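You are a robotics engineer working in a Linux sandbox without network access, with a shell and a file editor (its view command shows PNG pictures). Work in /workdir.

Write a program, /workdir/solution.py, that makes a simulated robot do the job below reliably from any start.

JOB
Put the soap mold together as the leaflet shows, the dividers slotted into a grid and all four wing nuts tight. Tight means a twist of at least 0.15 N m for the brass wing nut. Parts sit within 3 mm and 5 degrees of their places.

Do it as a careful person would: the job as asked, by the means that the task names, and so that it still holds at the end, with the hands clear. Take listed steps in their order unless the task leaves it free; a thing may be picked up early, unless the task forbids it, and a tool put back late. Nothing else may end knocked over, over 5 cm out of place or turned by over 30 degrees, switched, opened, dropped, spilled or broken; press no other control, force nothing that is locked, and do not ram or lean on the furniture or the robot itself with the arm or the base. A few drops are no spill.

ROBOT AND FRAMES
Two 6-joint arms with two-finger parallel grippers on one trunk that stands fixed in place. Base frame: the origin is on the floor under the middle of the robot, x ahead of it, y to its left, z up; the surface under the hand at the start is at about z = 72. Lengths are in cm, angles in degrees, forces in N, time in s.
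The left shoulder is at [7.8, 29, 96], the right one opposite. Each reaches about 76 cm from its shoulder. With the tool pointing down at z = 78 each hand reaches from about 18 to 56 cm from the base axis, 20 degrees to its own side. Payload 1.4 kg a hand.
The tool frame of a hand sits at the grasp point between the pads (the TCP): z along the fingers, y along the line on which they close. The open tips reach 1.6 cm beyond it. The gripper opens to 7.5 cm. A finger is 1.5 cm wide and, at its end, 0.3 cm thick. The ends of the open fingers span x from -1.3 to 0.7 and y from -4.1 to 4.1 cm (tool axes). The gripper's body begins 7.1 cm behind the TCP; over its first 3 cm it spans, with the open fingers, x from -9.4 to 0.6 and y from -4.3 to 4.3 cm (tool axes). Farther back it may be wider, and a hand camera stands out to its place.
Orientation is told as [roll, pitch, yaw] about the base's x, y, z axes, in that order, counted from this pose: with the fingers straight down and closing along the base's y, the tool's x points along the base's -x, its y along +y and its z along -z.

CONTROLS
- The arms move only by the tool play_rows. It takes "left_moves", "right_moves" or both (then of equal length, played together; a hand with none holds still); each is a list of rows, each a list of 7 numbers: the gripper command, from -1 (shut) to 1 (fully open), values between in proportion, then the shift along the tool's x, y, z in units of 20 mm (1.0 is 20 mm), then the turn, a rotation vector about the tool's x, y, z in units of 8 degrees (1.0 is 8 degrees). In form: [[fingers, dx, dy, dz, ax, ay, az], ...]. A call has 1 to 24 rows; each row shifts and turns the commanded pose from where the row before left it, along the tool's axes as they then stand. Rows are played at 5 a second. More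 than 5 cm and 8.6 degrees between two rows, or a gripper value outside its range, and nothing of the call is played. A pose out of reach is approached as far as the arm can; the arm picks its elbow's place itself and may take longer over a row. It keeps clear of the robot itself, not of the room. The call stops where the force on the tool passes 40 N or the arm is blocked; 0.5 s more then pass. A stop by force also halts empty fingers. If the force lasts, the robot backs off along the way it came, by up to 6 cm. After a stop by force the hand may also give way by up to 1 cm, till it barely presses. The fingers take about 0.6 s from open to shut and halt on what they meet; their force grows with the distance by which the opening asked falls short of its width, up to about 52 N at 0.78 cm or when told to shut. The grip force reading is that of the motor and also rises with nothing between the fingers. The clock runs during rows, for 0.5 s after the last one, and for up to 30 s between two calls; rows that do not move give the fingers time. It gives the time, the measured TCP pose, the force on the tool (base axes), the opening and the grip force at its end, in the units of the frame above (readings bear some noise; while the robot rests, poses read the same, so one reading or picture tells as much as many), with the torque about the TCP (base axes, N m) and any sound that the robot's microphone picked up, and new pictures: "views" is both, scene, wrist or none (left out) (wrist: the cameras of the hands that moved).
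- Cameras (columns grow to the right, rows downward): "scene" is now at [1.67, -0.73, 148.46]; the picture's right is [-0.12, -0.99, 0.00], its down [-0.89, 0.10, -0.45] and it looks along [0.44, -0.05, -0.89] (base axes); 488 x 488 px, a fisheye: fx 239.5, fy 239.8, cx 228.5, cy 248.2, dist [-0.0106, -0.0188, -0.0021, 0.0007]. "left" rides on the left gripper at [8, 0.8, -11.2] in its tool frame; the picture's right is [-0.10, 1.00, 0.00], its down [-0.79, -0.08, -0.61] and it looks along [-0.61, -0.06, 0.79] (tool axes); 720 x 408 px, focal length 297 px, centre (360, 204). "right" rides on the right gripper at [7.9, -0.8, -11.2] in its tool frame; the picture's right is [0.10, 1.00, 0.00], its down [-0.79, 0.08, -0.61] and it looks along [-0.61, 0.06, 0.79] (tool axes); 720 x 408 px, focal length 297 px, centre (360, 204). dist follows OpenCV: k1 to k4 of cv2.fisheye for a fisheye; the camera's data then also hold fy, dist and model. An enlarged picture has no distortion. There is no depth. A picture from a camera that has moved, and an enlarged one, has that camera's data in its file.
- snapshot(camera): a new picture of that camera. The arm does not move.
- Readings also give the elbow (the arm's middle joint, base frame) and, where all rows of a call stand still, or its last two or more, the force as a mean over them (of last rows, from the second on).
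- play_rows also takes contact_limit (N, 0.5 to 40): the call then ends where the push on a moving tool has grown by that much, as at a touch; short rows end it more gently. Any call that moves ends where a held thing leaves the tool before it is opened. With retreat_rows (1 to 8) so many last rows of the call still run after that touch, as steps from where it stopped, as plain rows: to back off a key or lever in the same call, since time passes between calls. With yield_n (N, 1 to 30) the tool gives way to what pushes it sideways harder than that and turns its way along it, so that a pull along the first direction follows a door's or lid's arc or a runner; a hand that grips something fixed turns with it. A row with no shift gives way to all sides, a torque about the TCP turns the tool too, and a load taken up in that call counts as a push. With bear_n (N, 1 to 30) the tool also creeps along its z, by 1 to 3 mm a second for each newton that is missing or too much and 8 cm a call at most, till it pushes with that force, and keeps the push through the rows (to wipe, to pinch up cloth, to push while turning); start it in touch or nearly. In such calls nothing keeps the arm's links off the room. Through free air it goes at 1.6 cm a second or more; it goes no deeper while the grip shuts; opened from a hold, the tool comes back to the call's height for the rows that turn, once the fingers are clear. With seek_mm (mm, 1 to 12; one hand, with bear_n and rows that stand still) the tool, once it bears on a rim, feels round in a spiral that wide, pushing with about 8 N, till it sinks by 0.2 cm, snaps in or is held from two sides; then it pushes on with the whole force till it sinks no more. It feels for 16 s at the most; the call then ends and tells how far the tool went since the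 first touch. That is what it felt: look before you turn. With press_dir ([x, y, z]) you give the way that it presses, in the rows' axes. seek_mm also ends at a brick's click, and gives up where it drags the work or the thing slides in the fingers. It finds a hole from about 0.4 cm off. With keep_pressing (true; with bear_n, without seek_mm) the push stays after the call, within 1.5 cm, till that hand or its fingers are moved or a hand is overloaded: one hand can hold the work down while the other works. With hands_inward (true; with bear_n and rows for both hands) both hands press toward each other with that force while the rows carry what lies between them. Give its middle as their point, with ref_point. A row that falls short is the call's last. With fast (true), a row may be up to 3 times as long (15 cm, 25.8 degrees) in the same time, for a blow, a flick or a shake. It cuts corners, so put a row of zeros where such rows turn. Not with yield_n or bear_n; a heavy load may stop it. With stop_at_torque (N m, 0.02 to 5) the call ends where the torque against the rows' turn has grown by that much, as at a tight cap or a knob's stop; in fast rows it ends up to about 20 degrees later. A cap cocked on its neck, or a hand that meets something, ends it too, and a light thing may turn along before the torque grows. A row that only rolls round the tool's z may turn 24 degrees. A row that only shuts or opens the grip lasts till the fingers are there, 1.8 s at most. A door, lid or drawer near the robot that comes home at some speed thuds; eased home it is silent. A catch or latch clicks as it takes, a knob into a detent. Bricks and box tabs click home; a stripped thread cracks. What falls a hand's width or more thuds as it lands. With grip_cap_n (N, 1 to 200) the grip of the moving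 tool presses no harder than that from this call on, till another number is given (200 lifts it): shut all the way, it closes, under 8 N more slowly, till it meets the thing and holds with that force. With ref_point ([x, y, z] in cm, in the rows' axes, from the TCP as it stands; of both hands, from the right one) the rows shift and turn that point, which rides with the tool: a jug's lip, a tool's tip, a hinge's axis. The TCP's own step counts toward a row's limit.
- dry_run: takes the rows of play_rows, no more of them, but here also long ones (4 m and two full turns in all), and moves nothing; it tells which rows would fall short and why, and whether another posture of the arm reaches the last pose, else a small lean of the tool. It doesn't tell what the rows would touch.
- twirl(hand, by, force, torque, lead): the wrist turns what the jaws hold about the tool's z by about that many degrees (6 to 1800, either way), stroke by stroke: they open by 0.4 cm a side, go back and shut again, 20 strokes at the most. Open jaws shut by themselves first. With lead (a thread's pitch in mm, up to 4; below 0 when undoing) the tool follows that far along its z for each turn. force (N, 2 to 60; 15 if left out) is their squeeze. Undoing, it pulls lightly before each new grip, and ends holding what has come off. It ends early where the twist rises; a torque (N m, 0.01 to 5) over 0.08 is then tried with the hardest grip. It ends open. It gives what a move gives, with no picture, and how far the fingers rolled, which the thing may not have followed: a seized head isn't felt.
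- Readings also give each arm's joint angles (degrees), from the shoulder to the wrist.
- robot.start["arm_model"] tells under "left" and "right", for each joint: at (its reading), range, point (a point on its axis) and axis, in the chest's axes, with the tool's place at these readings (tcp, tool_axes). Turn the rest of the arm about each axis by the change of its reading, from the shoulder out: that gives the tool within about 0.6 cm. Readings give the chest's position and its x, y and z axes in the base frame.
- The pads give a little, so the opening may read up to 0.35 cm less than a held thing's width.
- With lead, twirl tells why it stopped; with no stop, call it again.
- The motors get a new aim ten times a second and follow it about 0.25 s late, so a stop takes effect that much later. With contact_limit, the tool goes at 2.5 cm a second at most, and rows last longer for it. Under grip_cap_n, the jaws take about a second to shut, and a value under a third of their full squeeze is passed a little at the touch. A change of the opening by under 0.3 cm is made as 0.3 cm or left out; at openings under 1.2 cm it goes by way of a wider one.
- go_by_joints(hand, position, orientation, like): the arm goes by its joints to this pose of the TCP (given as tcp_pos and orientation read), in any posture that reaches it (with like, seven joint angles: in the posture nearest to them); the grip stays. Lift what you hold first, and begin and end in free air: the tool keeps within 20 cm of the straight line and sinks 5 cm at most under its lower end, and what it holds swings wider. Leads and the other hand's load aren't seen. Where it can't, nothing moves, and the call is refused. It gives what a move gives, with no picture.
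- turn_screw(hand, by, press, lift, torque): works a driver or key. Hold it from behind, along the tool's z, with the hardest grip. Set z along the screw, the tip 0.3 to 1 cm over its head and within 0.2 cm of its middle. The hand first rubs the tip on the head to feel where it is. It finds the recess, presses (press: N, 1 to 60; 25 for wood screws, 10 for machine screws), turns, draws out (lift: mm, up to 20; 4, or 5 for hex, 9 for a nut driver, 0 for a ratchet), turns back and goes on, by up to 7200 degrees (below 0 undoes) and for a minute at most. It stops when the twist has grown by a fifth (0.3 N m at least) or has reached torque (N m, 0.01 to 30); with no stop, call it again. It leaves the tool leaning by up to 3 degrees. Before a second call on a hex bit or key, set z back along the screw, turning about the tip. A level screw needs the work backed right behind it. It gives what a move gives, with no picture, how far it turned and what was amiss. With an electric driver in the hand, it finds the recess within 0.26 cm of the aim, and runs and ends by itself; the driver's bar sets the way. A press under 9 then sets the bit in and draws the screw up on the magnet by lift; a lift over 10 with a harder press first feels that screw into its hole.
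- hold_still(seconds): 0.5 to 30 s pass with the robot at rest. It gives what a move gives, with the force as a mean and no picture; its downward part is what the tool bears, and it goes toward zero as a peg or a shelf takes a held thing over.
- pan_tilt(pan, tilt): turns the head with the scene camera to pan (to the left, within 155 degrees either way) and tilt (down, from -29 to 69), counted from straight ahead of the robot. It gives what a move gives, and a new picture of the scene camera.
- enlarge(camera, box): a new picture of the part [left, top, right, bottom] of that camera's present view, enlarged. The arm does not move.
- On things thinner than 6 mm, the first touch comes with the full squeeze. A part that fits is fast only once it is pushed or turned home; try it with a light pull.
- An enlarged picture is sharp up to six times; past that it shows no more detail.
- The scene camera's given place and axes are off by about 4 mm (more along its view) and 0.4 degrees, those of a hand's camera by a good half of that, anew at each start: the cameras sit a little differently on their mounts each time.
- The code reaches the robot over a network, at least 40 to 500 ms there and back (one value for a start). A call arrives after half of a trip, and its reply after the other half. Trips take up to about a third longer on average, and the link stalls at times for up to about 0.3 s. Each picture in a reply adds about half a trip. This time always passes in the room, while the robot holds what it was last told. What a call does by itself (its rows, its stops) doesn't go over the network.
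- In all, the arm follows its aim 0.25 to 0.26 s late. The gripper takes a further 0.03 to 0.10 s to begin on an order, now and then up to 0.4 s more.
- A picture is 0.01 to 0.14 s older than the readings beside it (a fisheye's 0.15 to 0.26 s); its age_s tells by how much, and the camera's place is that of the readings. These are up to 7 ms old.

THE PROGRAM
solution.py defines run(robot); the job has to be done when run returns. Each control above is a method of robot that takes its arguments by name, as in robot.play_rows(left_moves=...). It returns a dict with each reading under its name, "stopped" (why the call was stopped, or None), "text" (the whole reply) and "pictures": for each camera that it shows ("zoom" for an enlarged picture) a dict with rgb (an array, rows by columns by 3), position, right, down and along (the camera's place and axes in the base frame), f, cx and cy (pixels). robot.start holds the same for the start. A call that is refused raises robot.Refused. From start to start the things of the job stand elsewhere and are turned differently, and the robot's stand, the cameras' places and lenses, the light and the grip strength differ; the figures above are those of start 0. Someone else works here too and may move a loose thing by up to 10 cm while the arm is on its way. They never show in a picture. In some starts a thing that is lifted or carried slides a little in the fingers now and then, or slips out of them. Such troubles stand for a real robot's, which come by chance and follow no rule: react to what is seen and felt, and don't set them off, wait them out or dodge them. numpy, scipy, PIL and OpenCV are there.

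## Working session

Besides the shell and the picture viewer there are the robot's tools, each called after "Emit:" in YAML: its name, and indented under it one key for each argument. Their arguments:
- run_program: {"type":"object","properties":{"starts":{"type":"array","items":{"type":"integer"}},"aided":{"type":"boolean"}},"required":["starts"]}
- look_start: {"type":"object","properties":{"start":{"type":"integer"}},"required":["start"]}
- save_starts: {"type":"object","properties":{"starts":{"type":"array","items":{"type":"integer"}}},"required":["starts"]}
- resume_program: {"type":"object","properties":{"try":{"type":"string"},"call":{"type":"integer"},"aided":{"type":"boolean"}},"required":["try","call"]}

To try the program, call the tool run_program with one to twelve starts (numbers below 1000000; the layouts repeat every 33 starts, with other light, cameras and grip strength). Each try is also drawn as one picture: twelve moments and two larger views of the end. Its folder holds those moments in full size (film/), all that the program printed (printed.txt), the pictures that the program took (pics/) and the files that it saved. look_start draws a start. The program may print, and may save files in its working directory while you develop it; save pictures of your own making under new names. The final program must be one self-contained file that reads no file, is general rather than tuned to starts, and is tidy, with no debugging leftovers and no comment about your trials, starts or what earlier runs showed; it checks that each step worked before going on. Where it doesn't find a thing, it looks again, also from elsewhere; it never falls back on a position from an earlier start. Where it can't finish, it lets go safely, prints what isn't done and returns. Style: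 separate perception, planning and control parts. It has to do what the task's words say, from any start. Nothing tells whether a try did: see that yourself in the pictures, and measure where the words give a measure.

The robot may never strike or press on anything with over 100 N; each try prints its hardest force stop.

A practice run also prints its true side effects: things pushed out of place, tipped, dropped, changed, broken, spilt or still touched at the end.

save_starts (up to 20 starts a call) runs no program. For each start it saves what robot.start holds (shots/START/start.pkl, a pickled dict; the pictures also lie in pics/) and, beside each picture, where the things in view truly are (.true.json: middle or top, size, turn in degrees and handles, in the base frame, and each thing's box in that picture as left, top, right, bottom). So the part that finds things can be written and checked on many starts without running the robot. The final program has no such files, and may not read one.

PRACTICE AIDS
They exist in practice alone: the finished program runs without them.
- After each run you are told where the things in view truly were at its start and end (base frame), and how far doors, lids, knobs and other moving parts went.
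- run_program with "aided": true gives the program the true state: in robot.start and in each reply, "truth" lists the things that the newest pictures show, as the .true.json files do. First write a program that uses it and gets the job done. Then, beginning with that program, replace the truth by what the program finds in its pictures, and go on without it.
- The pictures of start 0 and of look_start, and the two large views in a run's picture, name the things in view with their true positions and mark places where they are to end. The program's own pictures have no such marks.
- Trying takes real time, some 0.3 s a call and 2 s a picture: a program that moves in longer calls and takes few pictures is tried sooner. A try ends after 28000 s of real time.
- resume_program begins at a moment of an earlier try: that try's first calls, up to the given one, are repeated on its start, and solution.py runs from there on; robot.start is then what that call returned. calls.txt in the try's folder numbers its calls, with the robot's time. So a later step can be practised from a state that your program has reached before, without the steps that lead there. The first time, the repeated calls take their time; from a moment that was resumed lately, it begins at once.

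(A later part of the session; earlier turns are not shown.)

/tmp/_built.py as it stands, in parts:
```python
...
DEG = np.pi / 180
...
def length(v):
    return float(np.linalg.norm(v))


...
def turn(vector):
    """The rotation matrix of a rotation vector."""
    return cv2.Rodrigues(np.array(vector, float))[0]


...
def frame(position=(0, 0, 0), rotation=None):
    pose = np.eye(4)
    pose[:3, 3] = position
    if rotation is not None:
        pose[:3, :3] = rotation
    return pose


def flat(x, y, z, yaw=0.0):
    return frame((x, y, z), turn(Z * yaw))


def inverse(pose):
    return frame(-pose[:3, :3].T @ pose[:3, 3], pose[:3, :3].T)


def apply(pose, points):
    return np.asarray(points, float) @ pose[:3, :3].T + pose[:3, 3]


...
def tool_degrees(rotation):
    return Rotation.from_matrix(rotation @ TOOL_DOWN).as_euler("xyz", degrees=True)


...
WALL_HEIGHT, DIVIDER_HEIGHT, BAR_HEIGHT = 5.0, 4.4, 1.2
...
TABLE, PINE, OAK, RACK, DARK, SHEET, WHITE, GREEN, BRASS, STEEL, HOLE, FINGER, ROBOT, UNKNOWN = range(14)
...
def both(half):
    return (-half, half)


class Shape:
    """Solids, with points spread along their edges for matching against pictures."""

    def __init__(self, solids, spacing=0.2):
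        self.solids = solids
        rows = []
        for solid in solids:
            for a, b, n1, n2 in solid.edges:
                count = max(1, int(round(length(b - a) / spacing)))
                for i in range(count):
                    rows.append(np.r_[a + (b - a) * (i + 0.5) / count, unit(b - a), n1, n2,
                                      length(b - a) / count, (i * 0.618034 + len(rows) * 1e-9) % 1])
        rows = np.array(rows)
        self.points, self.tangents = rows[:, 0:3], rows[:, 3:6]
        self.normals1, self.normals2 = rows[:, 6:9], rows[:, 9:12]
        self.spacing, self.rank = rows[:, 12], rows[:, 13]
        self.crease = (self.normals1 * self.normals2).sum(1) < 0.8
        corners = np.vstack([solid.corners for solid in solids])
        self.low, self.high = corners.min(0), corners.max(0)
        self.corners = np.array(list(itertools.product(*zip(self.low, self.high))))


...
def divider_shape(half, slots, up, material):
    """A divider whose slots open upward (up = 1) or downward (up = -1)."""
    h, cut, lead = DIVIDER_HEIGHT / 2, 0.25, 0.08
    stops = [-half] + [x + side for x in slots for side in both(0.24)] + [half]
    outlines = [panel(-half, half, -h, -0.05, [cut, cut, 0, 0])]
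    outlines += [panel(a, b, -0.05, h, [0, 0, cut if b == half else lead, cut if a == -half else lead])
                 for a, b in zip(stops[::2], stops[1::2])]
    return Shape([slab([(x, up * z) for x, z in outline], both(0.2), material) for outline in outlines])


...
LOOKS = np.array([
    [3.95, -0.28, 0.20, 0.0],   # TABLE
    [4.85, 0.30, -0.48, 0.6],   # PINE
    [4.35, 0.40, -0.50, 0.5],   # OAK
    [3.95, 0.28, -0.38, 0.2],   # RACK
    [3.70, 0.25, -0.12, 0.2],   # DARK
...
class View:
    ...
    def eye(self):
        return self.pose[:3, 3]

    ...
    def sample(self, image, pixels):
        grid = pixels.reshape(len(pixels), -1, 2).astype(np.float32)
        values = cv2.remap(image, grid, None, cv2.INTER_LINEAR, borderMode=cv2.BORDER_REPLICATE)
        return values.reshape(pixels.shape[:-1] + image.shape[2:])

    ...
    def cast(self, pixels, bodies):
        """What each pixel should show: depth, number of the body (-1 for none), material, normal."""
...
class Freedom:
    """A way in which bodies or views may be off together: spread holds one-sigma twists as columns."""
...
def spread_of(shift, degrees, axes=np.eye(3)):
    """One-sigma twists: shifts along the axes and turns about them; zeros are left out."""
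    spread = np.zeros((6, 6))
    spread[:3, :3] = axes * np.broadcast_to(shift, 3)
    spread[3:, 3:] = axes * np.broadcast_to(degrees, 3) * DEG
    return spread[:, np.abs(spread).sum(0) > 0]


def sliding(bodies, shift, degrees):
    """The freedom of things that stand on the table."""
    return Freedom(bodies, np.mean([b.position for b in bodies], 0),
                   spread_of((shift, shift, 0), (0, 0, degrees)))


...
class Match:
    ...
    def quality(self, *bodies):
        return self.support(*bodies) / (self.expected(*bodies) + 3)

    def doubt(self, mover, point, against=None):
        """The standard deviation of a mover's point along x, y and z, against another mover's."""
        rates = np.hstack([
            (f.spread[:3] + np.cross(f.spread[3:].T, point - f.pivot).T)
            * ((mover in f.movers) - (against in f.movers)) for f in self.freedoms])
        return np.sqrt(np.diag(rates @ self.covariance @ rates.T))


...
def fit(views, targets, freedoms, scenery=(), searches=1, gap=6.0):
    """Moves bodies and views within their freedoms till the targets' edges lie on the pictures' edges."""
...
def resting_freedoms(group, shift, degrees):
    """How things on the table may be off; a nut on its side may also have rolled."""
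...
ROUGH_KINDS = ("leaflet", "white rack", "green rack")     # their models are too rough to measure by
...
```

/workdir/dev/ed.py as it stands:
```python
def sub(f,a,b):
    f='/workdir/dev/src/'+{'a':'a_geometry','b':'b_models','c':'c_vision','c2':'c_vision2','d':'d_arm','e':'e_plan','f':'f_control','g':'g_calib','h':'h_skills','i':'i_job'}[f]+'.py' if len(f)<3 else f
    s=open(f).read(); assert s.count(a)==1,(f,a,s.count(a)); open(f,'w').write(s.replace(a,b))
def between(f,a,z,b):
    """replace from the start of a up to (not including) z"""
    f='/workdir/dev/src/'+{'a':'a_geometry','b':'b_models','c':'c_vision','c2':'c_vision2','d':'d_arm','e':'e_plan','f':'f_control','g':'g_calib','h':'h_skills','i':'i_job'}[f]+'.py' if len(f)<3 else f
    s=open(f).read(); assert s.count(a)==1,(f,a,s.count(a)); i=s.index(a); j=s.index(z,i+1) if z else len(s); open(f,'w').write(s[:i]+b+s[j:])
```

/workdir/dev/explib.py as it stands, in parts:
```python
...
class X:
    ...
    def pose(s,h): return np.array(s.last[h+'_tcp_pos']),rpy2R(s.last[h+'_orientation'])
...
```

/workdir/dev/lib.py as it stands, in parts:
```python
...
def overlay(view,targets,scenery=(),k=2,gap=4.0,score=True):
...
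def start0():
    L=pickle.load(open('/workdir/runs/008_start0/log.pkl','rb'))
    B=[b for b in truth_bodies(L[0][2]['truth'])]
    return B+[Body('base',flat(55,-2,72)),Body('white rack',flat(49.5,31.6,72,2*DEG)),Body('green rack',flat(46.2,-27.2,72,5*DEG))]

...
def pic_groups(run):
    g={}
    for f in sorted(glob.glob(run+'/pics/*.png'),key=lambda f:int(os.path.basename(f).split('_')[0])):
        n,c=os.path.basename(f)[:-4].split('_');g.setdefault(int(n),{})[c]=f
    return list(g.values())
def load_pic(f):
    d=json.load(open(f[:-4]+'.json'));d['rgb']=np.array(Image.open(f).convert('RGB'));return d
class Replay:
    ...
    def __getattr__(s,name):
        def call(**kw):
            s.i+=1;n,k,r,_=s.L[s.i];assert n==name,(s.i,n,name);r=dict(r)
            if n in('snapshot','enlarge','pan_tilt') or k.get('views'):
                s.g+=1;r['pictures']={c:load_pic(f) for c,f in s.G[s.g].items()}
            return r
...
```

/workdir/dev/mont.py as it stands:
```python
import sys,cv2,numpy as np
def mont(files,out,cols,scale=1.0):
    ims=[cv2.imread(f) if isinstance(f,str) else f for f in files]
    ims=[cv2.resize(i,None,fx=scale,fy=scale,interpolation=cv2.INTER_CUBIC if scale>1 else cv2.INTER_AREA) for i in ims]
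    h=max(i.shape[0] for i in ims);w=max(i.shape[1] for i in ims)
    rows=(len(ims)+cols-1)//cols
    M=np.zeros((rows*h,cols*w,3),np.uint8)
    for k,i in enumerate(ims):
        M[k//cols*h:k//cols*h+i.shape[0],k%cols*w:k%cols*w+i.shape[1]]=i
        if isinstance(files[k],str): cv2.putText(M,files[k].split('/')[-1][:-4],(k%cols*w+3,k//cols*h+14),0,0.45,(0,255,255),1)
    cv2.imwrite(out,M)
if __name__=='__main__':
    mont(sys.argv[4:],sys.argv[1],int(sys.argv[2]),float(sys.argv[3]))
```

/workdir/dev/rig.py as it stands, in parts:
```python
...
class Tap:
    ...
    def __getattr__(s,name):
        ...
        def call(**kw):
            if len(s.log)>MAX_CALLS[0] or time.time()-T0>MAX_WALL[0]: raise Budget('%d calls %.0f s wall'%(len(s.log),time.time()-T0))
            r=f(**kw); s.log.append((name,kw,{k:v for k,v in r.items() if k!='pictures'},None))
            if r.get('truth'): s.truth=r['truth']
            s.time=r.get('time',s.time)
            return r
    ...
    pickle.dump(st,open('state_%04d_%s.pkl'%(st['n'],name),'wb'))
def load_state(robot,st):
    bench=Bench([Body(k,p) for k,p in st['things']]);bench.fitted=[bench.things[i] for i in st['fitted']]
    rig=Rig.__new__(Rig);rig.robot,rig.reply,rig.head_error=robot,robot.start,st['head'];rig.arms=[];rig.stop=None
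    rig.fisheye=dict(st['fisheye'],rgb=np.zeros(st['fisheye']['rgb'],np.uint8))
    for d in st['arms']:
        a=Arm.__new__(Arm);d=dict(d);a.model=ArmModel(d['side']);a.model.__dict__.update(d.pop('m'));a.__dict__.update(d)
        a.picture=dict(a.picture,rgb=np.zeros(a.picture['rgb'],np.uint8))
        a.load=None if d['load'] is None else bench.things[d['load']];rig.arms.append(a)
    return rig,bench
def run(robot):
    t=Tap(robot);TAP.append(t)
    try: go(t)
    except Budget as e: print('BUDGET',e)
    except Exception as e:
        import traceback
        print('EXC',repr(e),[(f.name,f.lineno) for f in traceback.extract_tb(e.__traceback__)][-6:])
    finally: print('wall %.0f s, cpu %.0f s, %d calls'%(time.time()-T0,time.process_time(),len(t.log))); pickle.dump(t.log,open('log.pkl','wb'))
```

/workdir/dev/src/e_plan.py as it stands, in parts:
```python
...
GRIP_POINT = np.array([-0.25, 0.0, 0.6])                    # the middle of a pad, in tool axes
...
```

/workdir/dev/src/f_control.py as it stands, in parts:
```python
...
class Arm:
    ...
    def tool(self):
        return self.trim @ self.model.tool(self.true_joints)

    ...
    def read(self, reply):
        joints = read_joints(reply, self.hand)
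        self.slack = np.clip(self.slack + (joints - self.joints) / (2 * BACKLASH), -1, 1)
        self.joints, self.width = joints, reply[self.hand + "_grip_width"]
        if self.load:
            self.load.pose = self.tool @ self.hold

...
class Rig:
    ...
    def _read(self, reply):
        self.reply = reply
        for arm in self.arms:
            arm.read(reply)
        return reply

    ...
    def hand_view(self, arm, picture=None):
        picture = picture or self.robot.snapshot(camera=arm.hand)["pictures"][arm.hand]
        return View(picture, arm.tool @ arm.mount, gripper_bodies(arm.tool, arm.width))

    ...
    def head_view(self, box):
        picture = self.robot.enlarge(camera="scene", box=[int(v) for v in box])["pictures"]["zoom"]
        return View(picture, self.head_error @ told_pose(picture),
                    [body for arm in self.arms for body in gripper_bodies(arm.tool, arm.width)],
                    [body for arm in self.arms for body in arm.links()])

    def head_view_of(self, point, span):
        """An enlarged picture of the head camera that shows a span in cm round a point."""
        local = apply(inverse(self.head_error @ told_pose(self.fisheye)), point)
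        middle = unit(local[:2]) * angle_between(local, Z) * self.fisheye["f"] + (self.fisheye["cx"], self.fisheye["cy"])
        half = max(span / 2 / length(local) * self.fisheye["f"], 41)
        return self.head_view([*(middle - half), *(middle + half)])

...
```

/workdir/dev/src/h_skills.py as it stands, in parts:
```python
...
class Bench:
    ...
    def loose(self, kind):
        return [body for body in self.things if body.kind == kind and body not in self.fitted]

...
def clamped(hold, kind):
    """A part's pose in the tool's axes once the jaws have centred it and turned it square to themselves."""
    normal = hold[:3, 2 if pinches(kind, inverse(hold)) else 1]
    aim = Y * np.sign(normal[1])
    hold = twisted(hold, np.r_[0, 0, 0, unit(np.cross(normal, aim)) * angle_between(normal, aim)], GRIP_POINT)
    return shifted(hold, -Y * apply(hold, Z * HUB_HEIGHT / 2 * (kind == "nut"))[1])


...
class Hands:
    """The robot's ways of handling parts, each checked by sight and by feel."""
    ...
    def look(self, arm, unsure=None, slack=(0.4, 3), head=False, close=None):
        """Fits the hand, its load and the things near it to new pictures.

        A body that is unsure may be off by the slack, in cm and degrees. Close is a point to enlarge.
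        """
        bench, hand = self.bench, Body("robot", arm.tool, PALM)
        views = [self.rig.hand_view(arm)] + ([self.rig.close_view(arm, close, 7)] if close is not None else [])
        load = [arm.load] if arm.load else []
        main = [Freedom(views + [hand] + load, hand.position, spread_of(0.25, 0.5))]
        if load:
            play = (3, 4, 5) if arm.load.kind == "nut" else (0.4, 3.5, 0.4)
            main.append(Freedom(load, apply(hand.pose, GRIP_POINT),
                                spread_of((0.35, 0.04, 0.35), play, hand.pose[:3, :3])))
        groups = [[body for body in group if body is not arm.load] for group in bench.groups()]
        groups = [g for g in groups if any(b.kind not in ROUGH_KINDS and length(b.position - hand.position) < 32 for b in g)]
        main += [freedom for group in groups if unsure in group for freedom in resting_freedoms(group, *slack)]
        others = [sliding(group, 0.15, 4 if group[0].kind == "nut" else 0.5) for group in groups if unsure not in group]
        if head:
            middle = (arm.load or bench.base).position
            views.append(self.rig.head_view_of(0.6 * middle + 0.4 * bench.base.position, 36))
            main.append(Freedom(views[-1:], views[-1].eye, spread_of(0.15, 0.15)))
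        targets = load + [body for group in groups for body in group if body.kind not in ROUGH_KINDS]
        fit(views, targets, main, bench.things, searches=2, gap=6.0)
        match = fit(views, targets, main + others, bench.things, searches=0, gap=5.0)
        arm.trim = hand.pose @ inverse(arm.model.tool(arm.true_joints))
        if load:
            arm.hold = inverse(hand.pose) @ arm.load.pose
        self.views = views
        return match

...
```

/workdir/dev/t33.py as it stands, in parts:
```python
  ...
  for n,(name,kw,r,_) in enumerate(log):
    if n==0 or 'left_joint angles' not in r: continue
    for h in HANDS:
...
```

View /tmp/m.png

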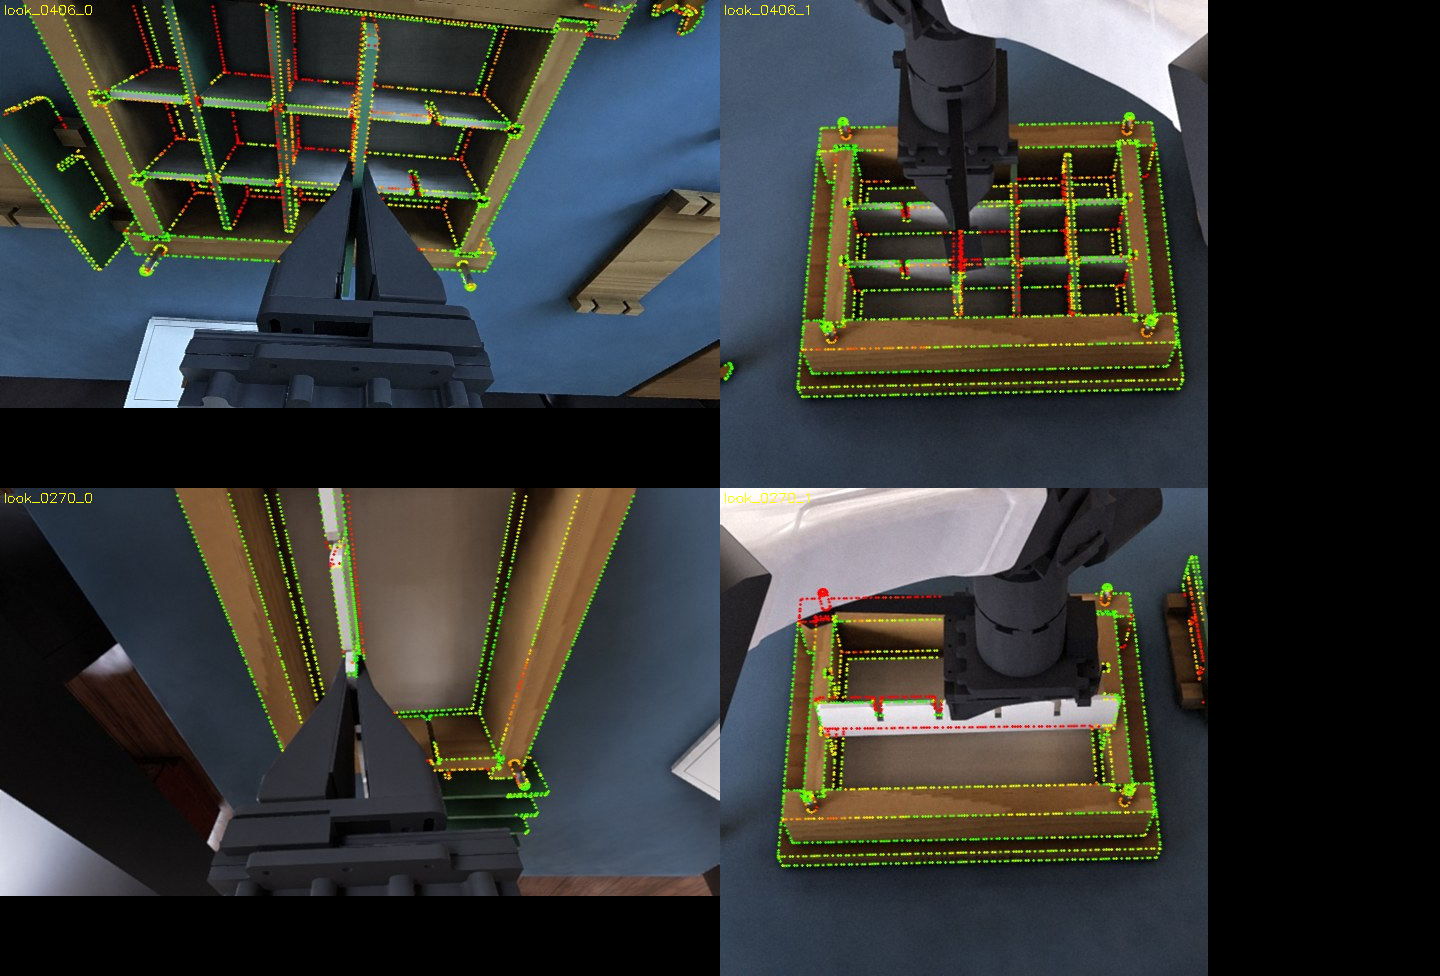

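```bash
cd /workdir/dev; ls ../runs/027_start11/state*; cat >> lib.py <<'E'

def offline(run,state,n,hand):
    """rig and bench from a saved state, with the readings of call n; pictures by call number"""
    run='/workdir/runs/'+run
    src=open('/workdir/dev/rig.py').read();i=src.index('def load_state');j=src.index('def run(')
    exec(src[i:j],globals())
    L=pickle.load(open(run+'/log.pkl','rb'));G=pic_groups(run);g=0;P={}
    for k,(name,kw,r,_) in enumerate(L):
        if k and (name in('snapshot','enlarge','pan_tilt') or kw.get('views')): g+=1;P[k]=G[g]
    class R:
        start=L[0][2];k=n
        def snapshot(s,**kw):
            s.k+=1;return {'pictures':{c:load_pic(f) for c,f in P[s.k].items()}}
        enlarge=snapshot
    rig,bench=load_state(R(),pickle.load(open(glob.glob(run+'/state_%04d*'%state)[0],'rb')))
    for k in range(state+1,n+1):
        if 'left_joint angles' in L[k][2]: rig._read(L[k][2])
    for a in rig.arms: a.trim=np.eye(4)
    return rig,bench,rig.arms[hand=='right'],L
def truth_at(L,n,name):
    for k in range(n,0,-1):
        T=[t for t in L[k][2].get('truth',[]) if name in t['name']]
        if T: return T
E
cat > t34.py <<'E'
from lib import *
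ims=[]
for state,n,hand,kind in ((248,268,'left','white divider'),(393,404,'right','green divider')):
    rig,bench,arm,L=offline('027_start11',state,n,hand)
    T=max(truth_at(L,n+2,kind.split()[0]),key=lambda t:t['centre'][2]);print(T)
    B=truth_at(L,n+2,'base');print(B[0]['centre'],bench.base.position)
    v=rig.hand_view(arm);h=rig.head_view([0,0,1,1])
    a=v.rgb.astype(np.uint8)[0:330,270:450,::-1];b=h.rgb.astype(np.uint8)[160:330,70:430,::-1]
    cv2.imwrite('/tmp/a%d.png'%n,cv2.resize(a,None,fx=3,fy=3,interpolation=cv2.INTER_CUBIC));cv2.imwrite('/tmp/b%d.png'%n,cv2.resize(b,None,fx=2.6,fy=2.6,interpolation=cv2.INTER_CUBIC))
    print(tool_degrees(arm.tool[:3,:3]),arm.tool[:3,3])
A=np.hstack([cv2.imread('/tmp/a268.png'),cv2.imread('/tmp/a404.png')]);Bm=np.vstack([cv2.imread('/tmp/b268.png'),cv2.imread('/tmp/b404.png')])
out=np.zeros((990,A.shape[1]+Bm.shape[1],3),np.uint8);out[:,:A.shape[1]]=A;out[:len(Bm),A.shape[1]:]=Bm;cv2.imwrite('/tmp/m.png',out)
E
python3 t34.py
```

```text
../runs/027_start11/state_0013_calibrated.pkl
../runs/027_start11/state_0098_cleared.pkl
../runs/027_start11/state_0117_drawn.pkl
../runs/027_start11/state_0137_long_wall.pkl
../runs/027_start11/state_0170_long_wall.pkl
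../runs/027_start11/state_0200_short_wall.pkl
../runs/027_start11/state_0248_short_wall.pkl
../runs/027_start11/state_0290_white_divider.pkl
../runs/027_start11/state_0326_white_divider.pkl
../runs/027_start11/state_0360_green_divider.pkl
../runs/027_start11/state_0393_green_divider.pkl
{'name': 'long white divider', 'centre': [35.9, 0.3, 81.7], 'size': [21.8, 0.4, 4.4], 'yaw': -89.0, 'tilt': 2, 'foot_top_z': [79.2, 84.2]}
[38.5, 0.4, 76.8] [38.52  1.33 72.  ]
[ -1.79  -1.86 -88.53] [36.17  1.81 83.52]
{'name': 'short green divider', 'centre': [38.7, 2.7, 81.5], 'size': [14.2, 0.4, 4.4], 'yaw': 1.0, 'tilt': 2, 'foot_top_z': [79.1, 83.9]}
[38.5, 0.4, 76.8] [38.52  1.53 72.  ]
[ 0.72 -1.48  0.72] [38.19  3.76 83.45]
```

View /tmp/m.png

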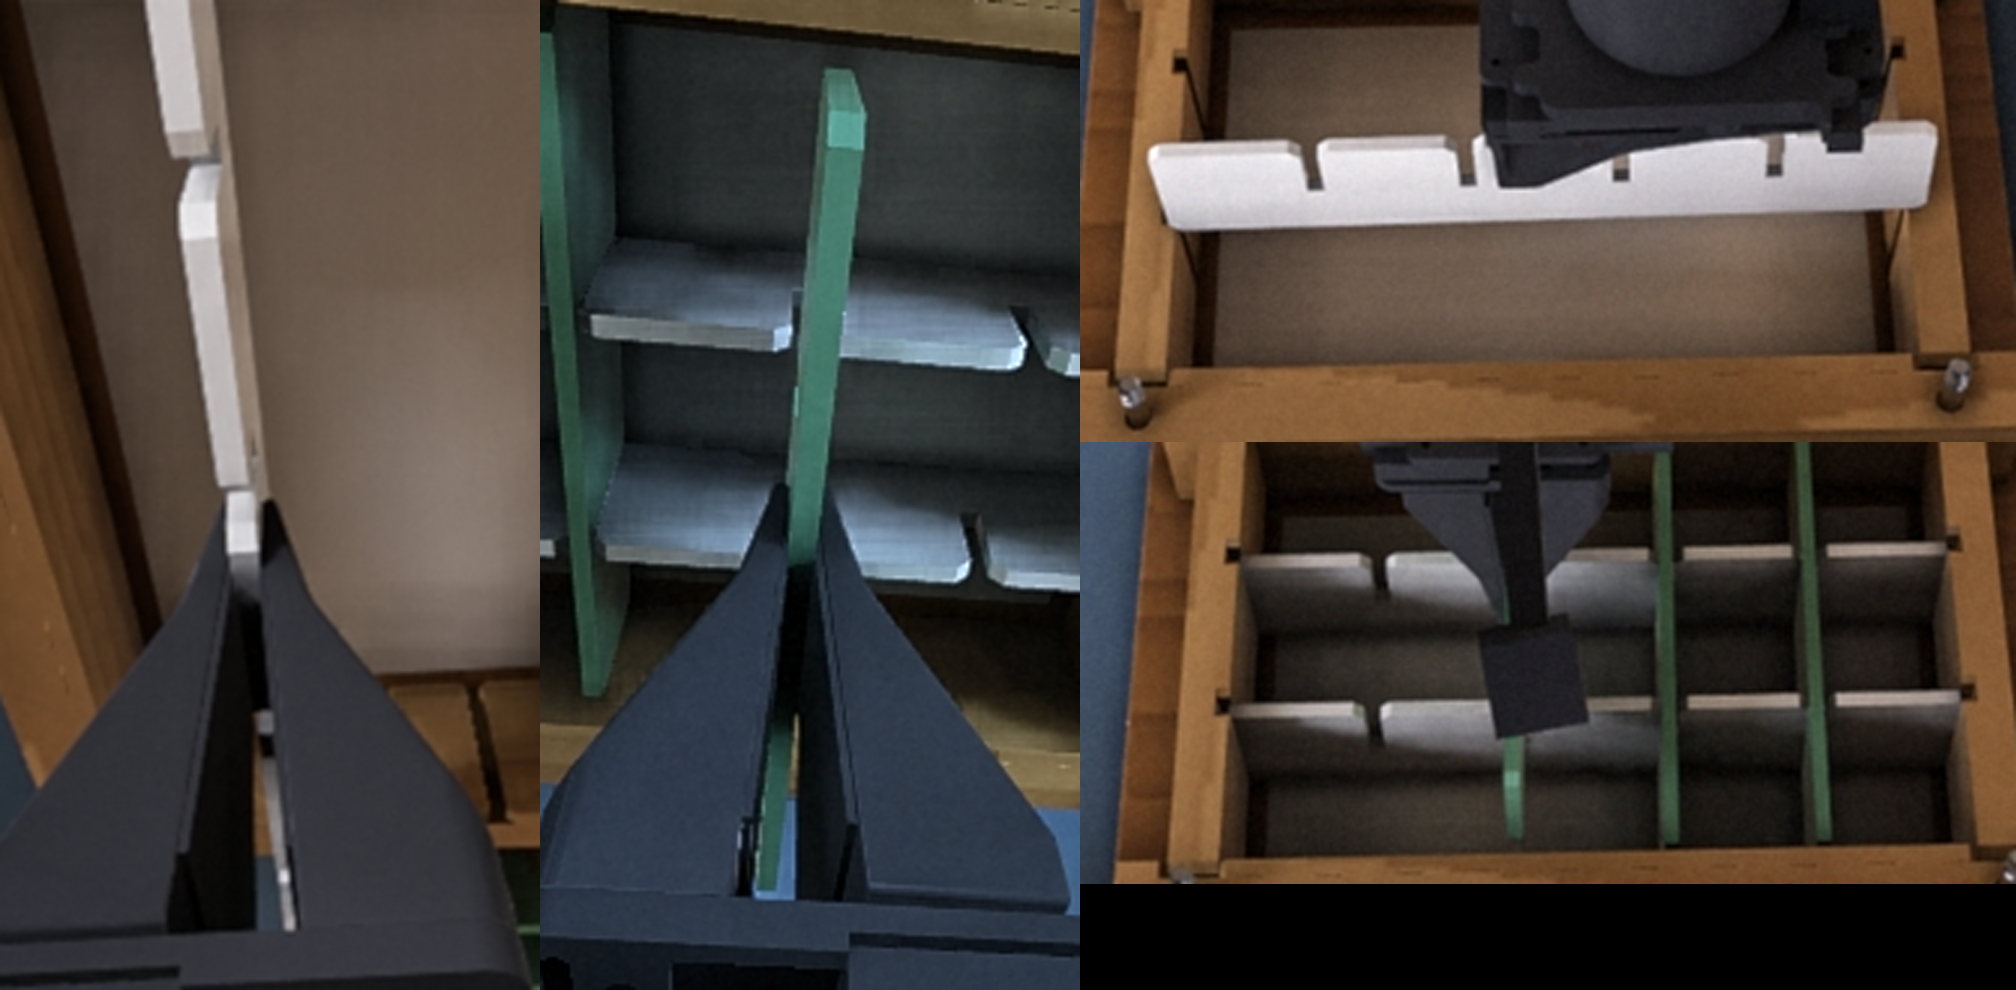

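```bash
cd /workdir/dev; cat > p.py <<'E'
from ed import *
sub('b','h, cut, lead = DIVIDER_HEIGHT / 2, 0.25, 0.08','h, cut, lead = DIVIDER_HEIGHT / 2, 0.25, 0.2')
sub('b','''    """Solids, with points spread along their edges for matching against pictures."""

    def __init__(self, solids, spacing=0.2):''','''    """Solids, with points spread along their edges for matching against pictures.

    On edges that are shorter than a length, the points count for more.
    """

    def __init__(self, solids, spacing=0.2, short=0.01):''')
sub('b','''                count = max(1, int(round(length(b - a) / spacing)))
''','''                stress = np.clip(short / length(b - a), 1, 4)
                count = max(1, int(round(length(b - a) / spacing * stress)))
''')
sub('b','length(b - a) / count, (i *','length(b - a) / count * stress, (i *')
sub('b','both(0.2), material) for outline in outlines])','both(0.2), material) for outline in outlines], short=1.6)')
between('h','        load = [arm.load] if arm.load else []\n','        arm.trim = hand.pose','''        load = [arm.load] if arm.load else []
        main = [Freedom(views + [hand] + load, hand.position, spread_of(0.25, 0.5))]
        groups = [[body for body in group if body is not arm.load] for group in bench.groups()]
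        groups = [g for g in groups if any(b.kind not in ROUGH_KINDS and length(b.position - hand.position) < 32 for b in g)]
        main += [freedom for group in groups if unsure in group for freedom in resting_freedoms(group, *slack)]
        others = [sliding(group, 0.15, 4 if group[0].kind == "nut" else 0.5) for group in groups if unsure not in group]
        if head:
            middle = (arm.load or bench.base).position
            views.append(self.rig.head_view_of(0.6 * middle + 0.4 * bench.base.position, 36))
            main.append(Freedom(views[-1:], views[-1].eye, spread_of(0.15, 0.15)))
        targets = [body for group in groups for body in group if body.kind not in ROUGH_KINDS]
        if targets:
            fit(views, targets, main, bench.things, searches=2, gap=6.0)
        if load:
            play = (3, 4, 5) if arm.load.kind == "nut" else (0.4, 3.0, 0.4)
            main.append(Freedom(load, apply(hand.pose, GRIP_POINT), spread_of((0.3, 0.04, 0.3), play, hand.pose[:3, :3])))
            fit(views, load, main[-1:], bench.things, searches=2, gap=4.0)
        match = fit(views, load + targets, main + others, bench.things, searches=0, gap=5.0)
''')
E
python3 p.py; cat > t35.py <<'E'
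from lib import *
import re
run='027_start11';rnd=np.random.default_rng(0)
tr=[l.split() for l in open('../runs/%s/trace.txt'%run)]
states=sorted(int(f.split('state_')[1][:4]) for f in glob.glob('../runs/%s/state_*'%run))
E=[]
for l in tr:
    n=int(l[0])
    if l[2] not in('align','pass') or n<250: continue
    if len(sys.argv)>1 and str(n) not in sys.argv[1:]: continue
    st=max(s for s in states if s<n);kind='white divider' if n<327 else 'green divider'
    rig,bench,arm,L=offline(run,st,n-2,'left' if n<327 else 'right')
    TT=truth_at(L,n,kind.split()[0]);fitted=[b for b in bench.fitted if b.kind==kind]
    B=truth_at(L,n,'base')[0];off=bench.base.position-np.r_[B['centre'][:2],72]
    T=min(TT,key=lambda t:length(np.array(t['centre'])+off+Z*2-arm.tool[:3,3]))
    body=bench.loose(kind)[0]
    tp=flat(*(np.array(T['centre'])+off),T['yaw']*DEG)
    body.pose=tp@frame(rnd.normal(size=3)*(.15,0,.15),turn(Y*rnd.normal()*1.5*DEG))
    arm.load,arm.hold=body,clamped(inverse(arm.tool)@body.pose,kind);body.pose=arm.tool@arm.hold
    H=Hands(rig,bench);m=H.look(arm,bench.base,(.2,.5),head=True)
    off=bench.base.position-np.r_[B['centre'][:2],72]
    e=(body.position-np.array(T['centre'])-off)@tp[:3,:3];E.append(e)
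    print(n,round(m.quality(body),2),e,'pitch %.1f true %.1f roll %.1f tilt %d'%(np.degrees(abs(body.pose[2,0])),np.degrees((np.ptp(T['foot_top_z'])-4.4)/T['size'][0]),np.degrees(body.pose[2,1]),T['tilt']),m.doubt(body,body.position,bench.base))
    if len(sys.argv)>1:
        mont_in=[overlay(v,[body],bench.things,k=2) for v in H.views]
        cv2.imwrite('/tmp/o%d.png'%n,np.hstack([mont_in[0][:816,400:1100],mont_in[1][100:916]]))
print(np.sqrt(np.mean(np.square(E),0)))
E
python3 t35.py
```

```text
259 0.39 [0.04 0.05 0.01] pitch 2.4 true 1.6 roll 1.4 tilt 2 [0.02 0.02 0.04]
267 0.39 [-0.02  0.03  0.01] pitch 1.1 true 0.3 roll 0.1 tilt 1 [0.02 0.02 0.04]
270 0.4 [ 0.04  0.05 -0.  ] pitch 2.1 true 1.6 roll -0.5 tilt 2 [0.02 0.01 0.04]
276 0.41 [0.06 0.08 0.01] pitch 2.6 true 2.4 roll -0.2 tilt 3 [0.02 0.01 0.04]
279 0.4 [ 0.04  0.07 -0.03] pitch 3.0 true 2.6 roll -0.8 tilt 4 [0.02 0.01 0.04]
282 0.41 [-0.06  0.11  0.02] pitch 2.5 true 2.1 roll -0.4 tilt 3 [0.02 0.01 0.04]
285 0.38 [ 0.5  -0.07 -0.2 ] pitch 1.0 true 0.5 roll -2.4 tilt 1 [0.02 0.02 0.04]
288 0.35 [ 0.43 -0.04 -0.  ] pitch 0.3 true -0.0 roll -2.0 tilt 1 [0.02 0.02 0.03]
299 0.5 [-0.02  0.04 -0.09] pitch 0.2 true 0.3 roll 1.3 tilt 0 [0.01 0.01 0.03]
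307 0.51 [ 0.07  0.07 -0.09] pitch 0.3 true 0.3 roll 1.0 tilt 0 [0.02 0.01 0.03]
315 0.47 [ 0.02  0.07 -0.05] pitch 0.3 true 0.5 roll 0.4 tilt 1 [0.01 0.01 0.03]
318 0.37 [ 0.46 -0.13 -0.14] pitch 1.1 true 0.3 roll -1.5 tilt 1 [0.02 0.01 0.05]
321 0.38 [ 0.46 -0.17 -0.04] pitch 1.7 true -0.0 roll -2.2 tilt 2 [0.02 0.02 0.04]
324 0.3 [ 0.33 -0.07 -0.17] pitch 2.1 true -0.0 roll -2.5 tilt 3 [0.02 0.02 0.04]
337 0.33 [-0.17 -0.06  0.16] pitch 4.1 true 0.8 roll 0.1 tilt 1 [0.02 0.02 0.13]
345 0.34 [-0.11 -0.12  0.28] pitch 1.2 true 1.2 roll -0.1 tilt 2 [0.02 0.02 0.11]
349 0.38 [-0.19 -0.05 -0.1 ] pitch 1.3 true 1.2 roll 0.4 tilt 1 [0.05 0.02 0.15]
352 0.36 [-0.34 -0.1  -0.06] pitch 3.3 true 1.6 roll 0.8 tilt 2 [0.09 0.02 0.21]
355 0.41 [-0.11 -0.05  0.14] pitch 0.1 true 1.6 roll 0.9 tilt 2 [0.11 0.02 0.22]
358 0.4 [-0.41 -0.08  0.11] pitch 4.6 true 2.0 roll 1.8 tilt 3 [0.12 0.02 0.22]
369 0.29 [-0.13 -0.02 -0.05] pitch 3.4 true 1.2 roll 0.8 tilt 1 [0.02 0.02 0.13]
377 0.34 [-0.69 -0.17  0.56] pitch 2.1 true 2.0 roll 0.5 tilt 2 [0.06 0.02 0.12]
385 0.29 [-0.25  0.03 -0.42] pitch 1.3 true 2.8 roll 1.9 tilt 3 [0.05 0.02 0.14]
388 0.26 [-0.26 -0.03 -0.14] pitch 2.3 true 2.0 roll 1.8 tilt 3 [0.1  0.02 0.19]
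391 0.35 [-0.33 -0.01 -0.28] pitch 1.4 true 2.0 roll 2.2 tilt 3 [0.3  0.02 0.2 ]
402 0.21 [-0.24 -0.09 -0.1 ] pitch 2.0 true 0.8 roll 0.6 tilt 1 [0.03 0.03 0.2 ]
406 0.28 [-0.24 -0.08 -0.18] pitch 2.4 true 1.6 roll 0.2 tilt 2 [0.03 0.02 0.18]
414 0.26 [-0.4  -0.13 -0.06] pitch 2.0 true 2.8 roll 0.8 tilt 3 [0.09 0.02 0.22]
417 0.29 [-0.12 -0.11  0.15] pitch 1.5 true 3.2 roll 1.3 tilt 4 [0.04 0.02 0.16]
420 0.26 [ 0.03 -0.09 -0.04] pitch 2.2 true 3.2 roll 1.6 tilt 4 [0.05 0.03 0.19]
423 0.27 [-0.08 -0.07  0.27] pitch 2.5 true 2.8 roll 0.7 tilt 3 [0.04 0.02 0.17]
431 0.27 [ 0.01 -0.08 -0.08] pitch 1.3 true 4.0 roll 1.3 tilt 4 [0.06 0.03 0.21]
434 0.27 [-0.05 -0.08 -0.07] pitch 2.7 true 4.0 roll 1.7 tilt 5 [0.04 0.03 0.18]
437 0.25 [-0.28 -0.15  0.  ] pitch 0.4 true 4.8 roll 0.8 tilt 5 [0.06 0.02 0.23]
440 0.27 [ 0.01 -0.09 -0.24] pitch 1.2 true 4.0 roll 0.3 tilt 5 [0.05 0.02 0.18]
448 0.24 [-0.06 -0.17  0.01] pitch 1.1 true 4.0 roll 1.2 tilt 4 [0.05 0.02 0.17]
451 0.24 [ 0.1  -0.09 -0.24] pitch 0.7 true 4.4 roll 1.1 tilt 5 [0.06 0.03 0.22]
[0.26 0.09 0.17]
```

```bash
cd /workdir/dev; python3 t35.py 377 406; python3 mont.py /tmp/m.png 1 0.9 /tmp/o377.png /tmp/o406.png
```

```text
377 0.38 [-0.18 -0.12 -0.31] pitch 1.0 true 2.0 roll 0.1 tilt 2 [0.02 0.02 0.13]
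406 0.28 [-0.42 -0.08  0.02] pitch 3.3 true 1.6 roll 0.2 tilt 2 [0.03 0.02 0.19]
[0.32 0.1  0.22]
```

View /tmp/m.png

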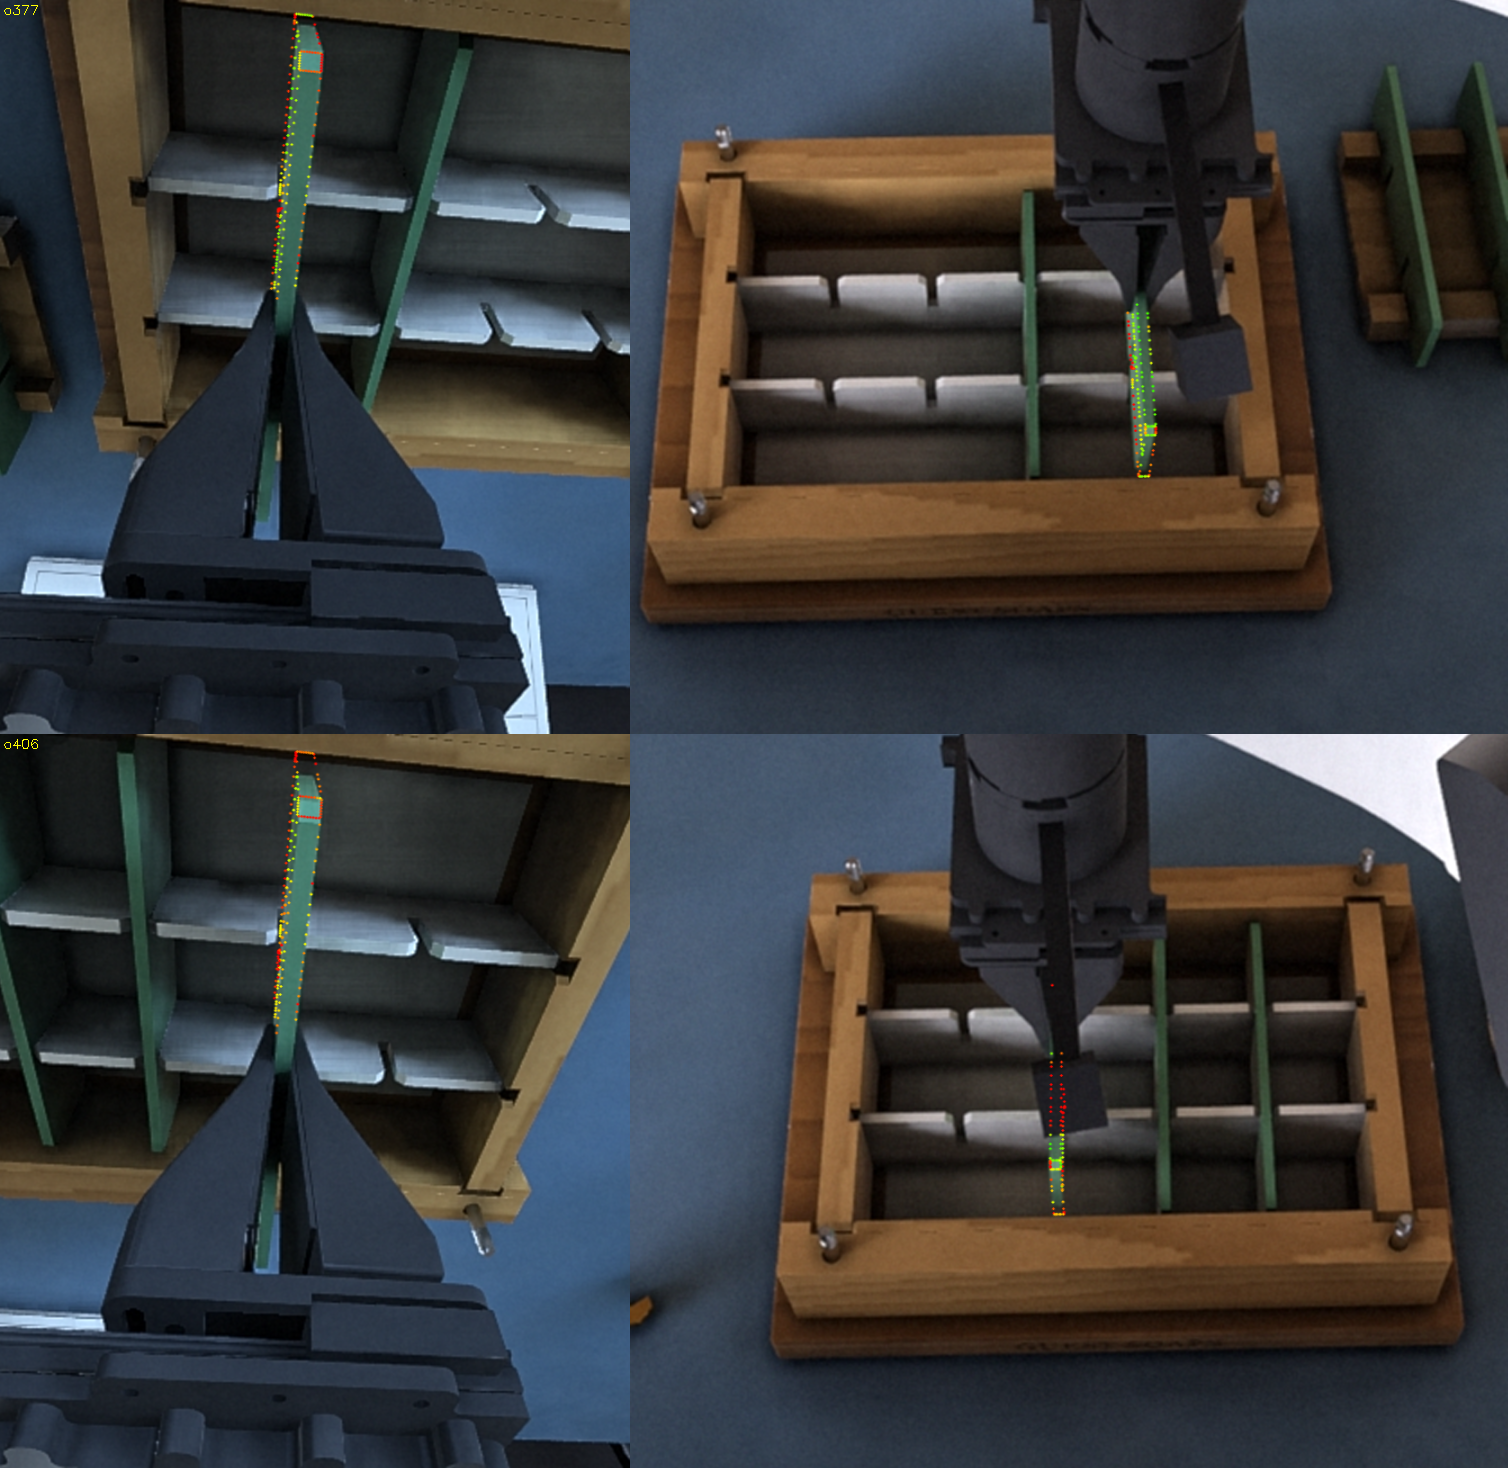

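```bash
cd /workdir/dev; cat > t36.py <<'E'
from lib import *
names='TABLE PINE OAK RACK DARK SHEET WHITE GREEN BRASS STEEL'.split()
for run,st,n,hand in (('027_start11',393,393,'right'),('027_start11',393,400,'right'),('027_start11',360,360,'right'),('027_start11',326,328,'right'),('027_start11',290,290,'left'),('027_start11',290,297,'left')):
    rig,bench,arm,L=offline(run,st,n,hand)
    k=n+1
    while L[k][0]!='snapshot': k+=1
    rig,bench,arm,L=offline(run,st,k-1,hand)
    H=Hands(rig,bench);m=H.look(arm,bench.base,(.2,.5),head=L[k+1][0]=='enlarge')
    for v in H.views:
        px=np.argwhere(np.ones(v.size//6))*6.+3
        d,o,mat,nr=v.cast(px,bench.things+v.blockers+v.veils);lk=v.sample(v.looks,px[:,None])[:,0]
        print(k,'wrist' if v is H.views[0] else 'head ',' '.join('%s%s'%(names[m][:2],np.round(np.median(lk[s],0)-LOOKS[m,:3],2)) for m in range(8) for s in [(mat==m)&(nr[:,2]>.9)] if s.sum()>12))
E
python3 t36.py | sed 's/  */ /g; s/\[ /[/g; s/ \]/]/g; s/0\.\([0-9]\)/.\1/g'
```

```text
395 wrist TA[.52 -.04 .06] PI[-.14 -.15 .15] OA[-.58 -.12 .14] RA[.23 -.16 .09] DA[.18 -.08 .06] WH[.05 -.18 .18] GR[-.05 -.08 .11]
401 wrist TA[.64 -.07 .09] PI[-.23 -.15 .14] OA[-1.46 -.31 .37] RA[.76 -.17 .12] SH[-1.15 -.14 .04] WH[-.06 -.17 .15] GR[-.13 -.05 .09]
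401 head TA[.36 .11 -.02] PI[-.29 .03 .03] OA[-.68 .02 .09] SH[-1.38 .05 -.07] WH[-.14 -.02 .05] GR[-.23 .14 -.01]
362 wrist TA[.59 -.04 .06] PI[.03 -.17 .2] OA[-.46 -.11 .11] RA[-.03 -.2 .11] DA[.28 -.1 .09] GR[.08 -.1 .11]
330 wrist TA[.41 -.04 .05] PI[-.14 -.16 .2] OA[-.59 -.1 .1] RA[-.45 -.23 .13] DA[.11 -.09 .07] GR[-.04 -.1 .11]
292 wrist TA[.6 .08 -0.] RA[.25 .05 -.01] DA[.35 .05 -.02] WH[.12 -.05 .09]
298 wrist TA[.37 .12 -.03] PI[-.32 .03 .04] OA[-1.2 .02 .16] SH[-.6 .1 -.08] WH[.13 -.04 .09]
298 head TA[.19 .15 -.05] PI[-.26 .03 .03] OA[-.6 .02 .1] RA[-.14 .03 -.02] SH[-.5 .1 -.07] WH[.13 -.03 .09]
```

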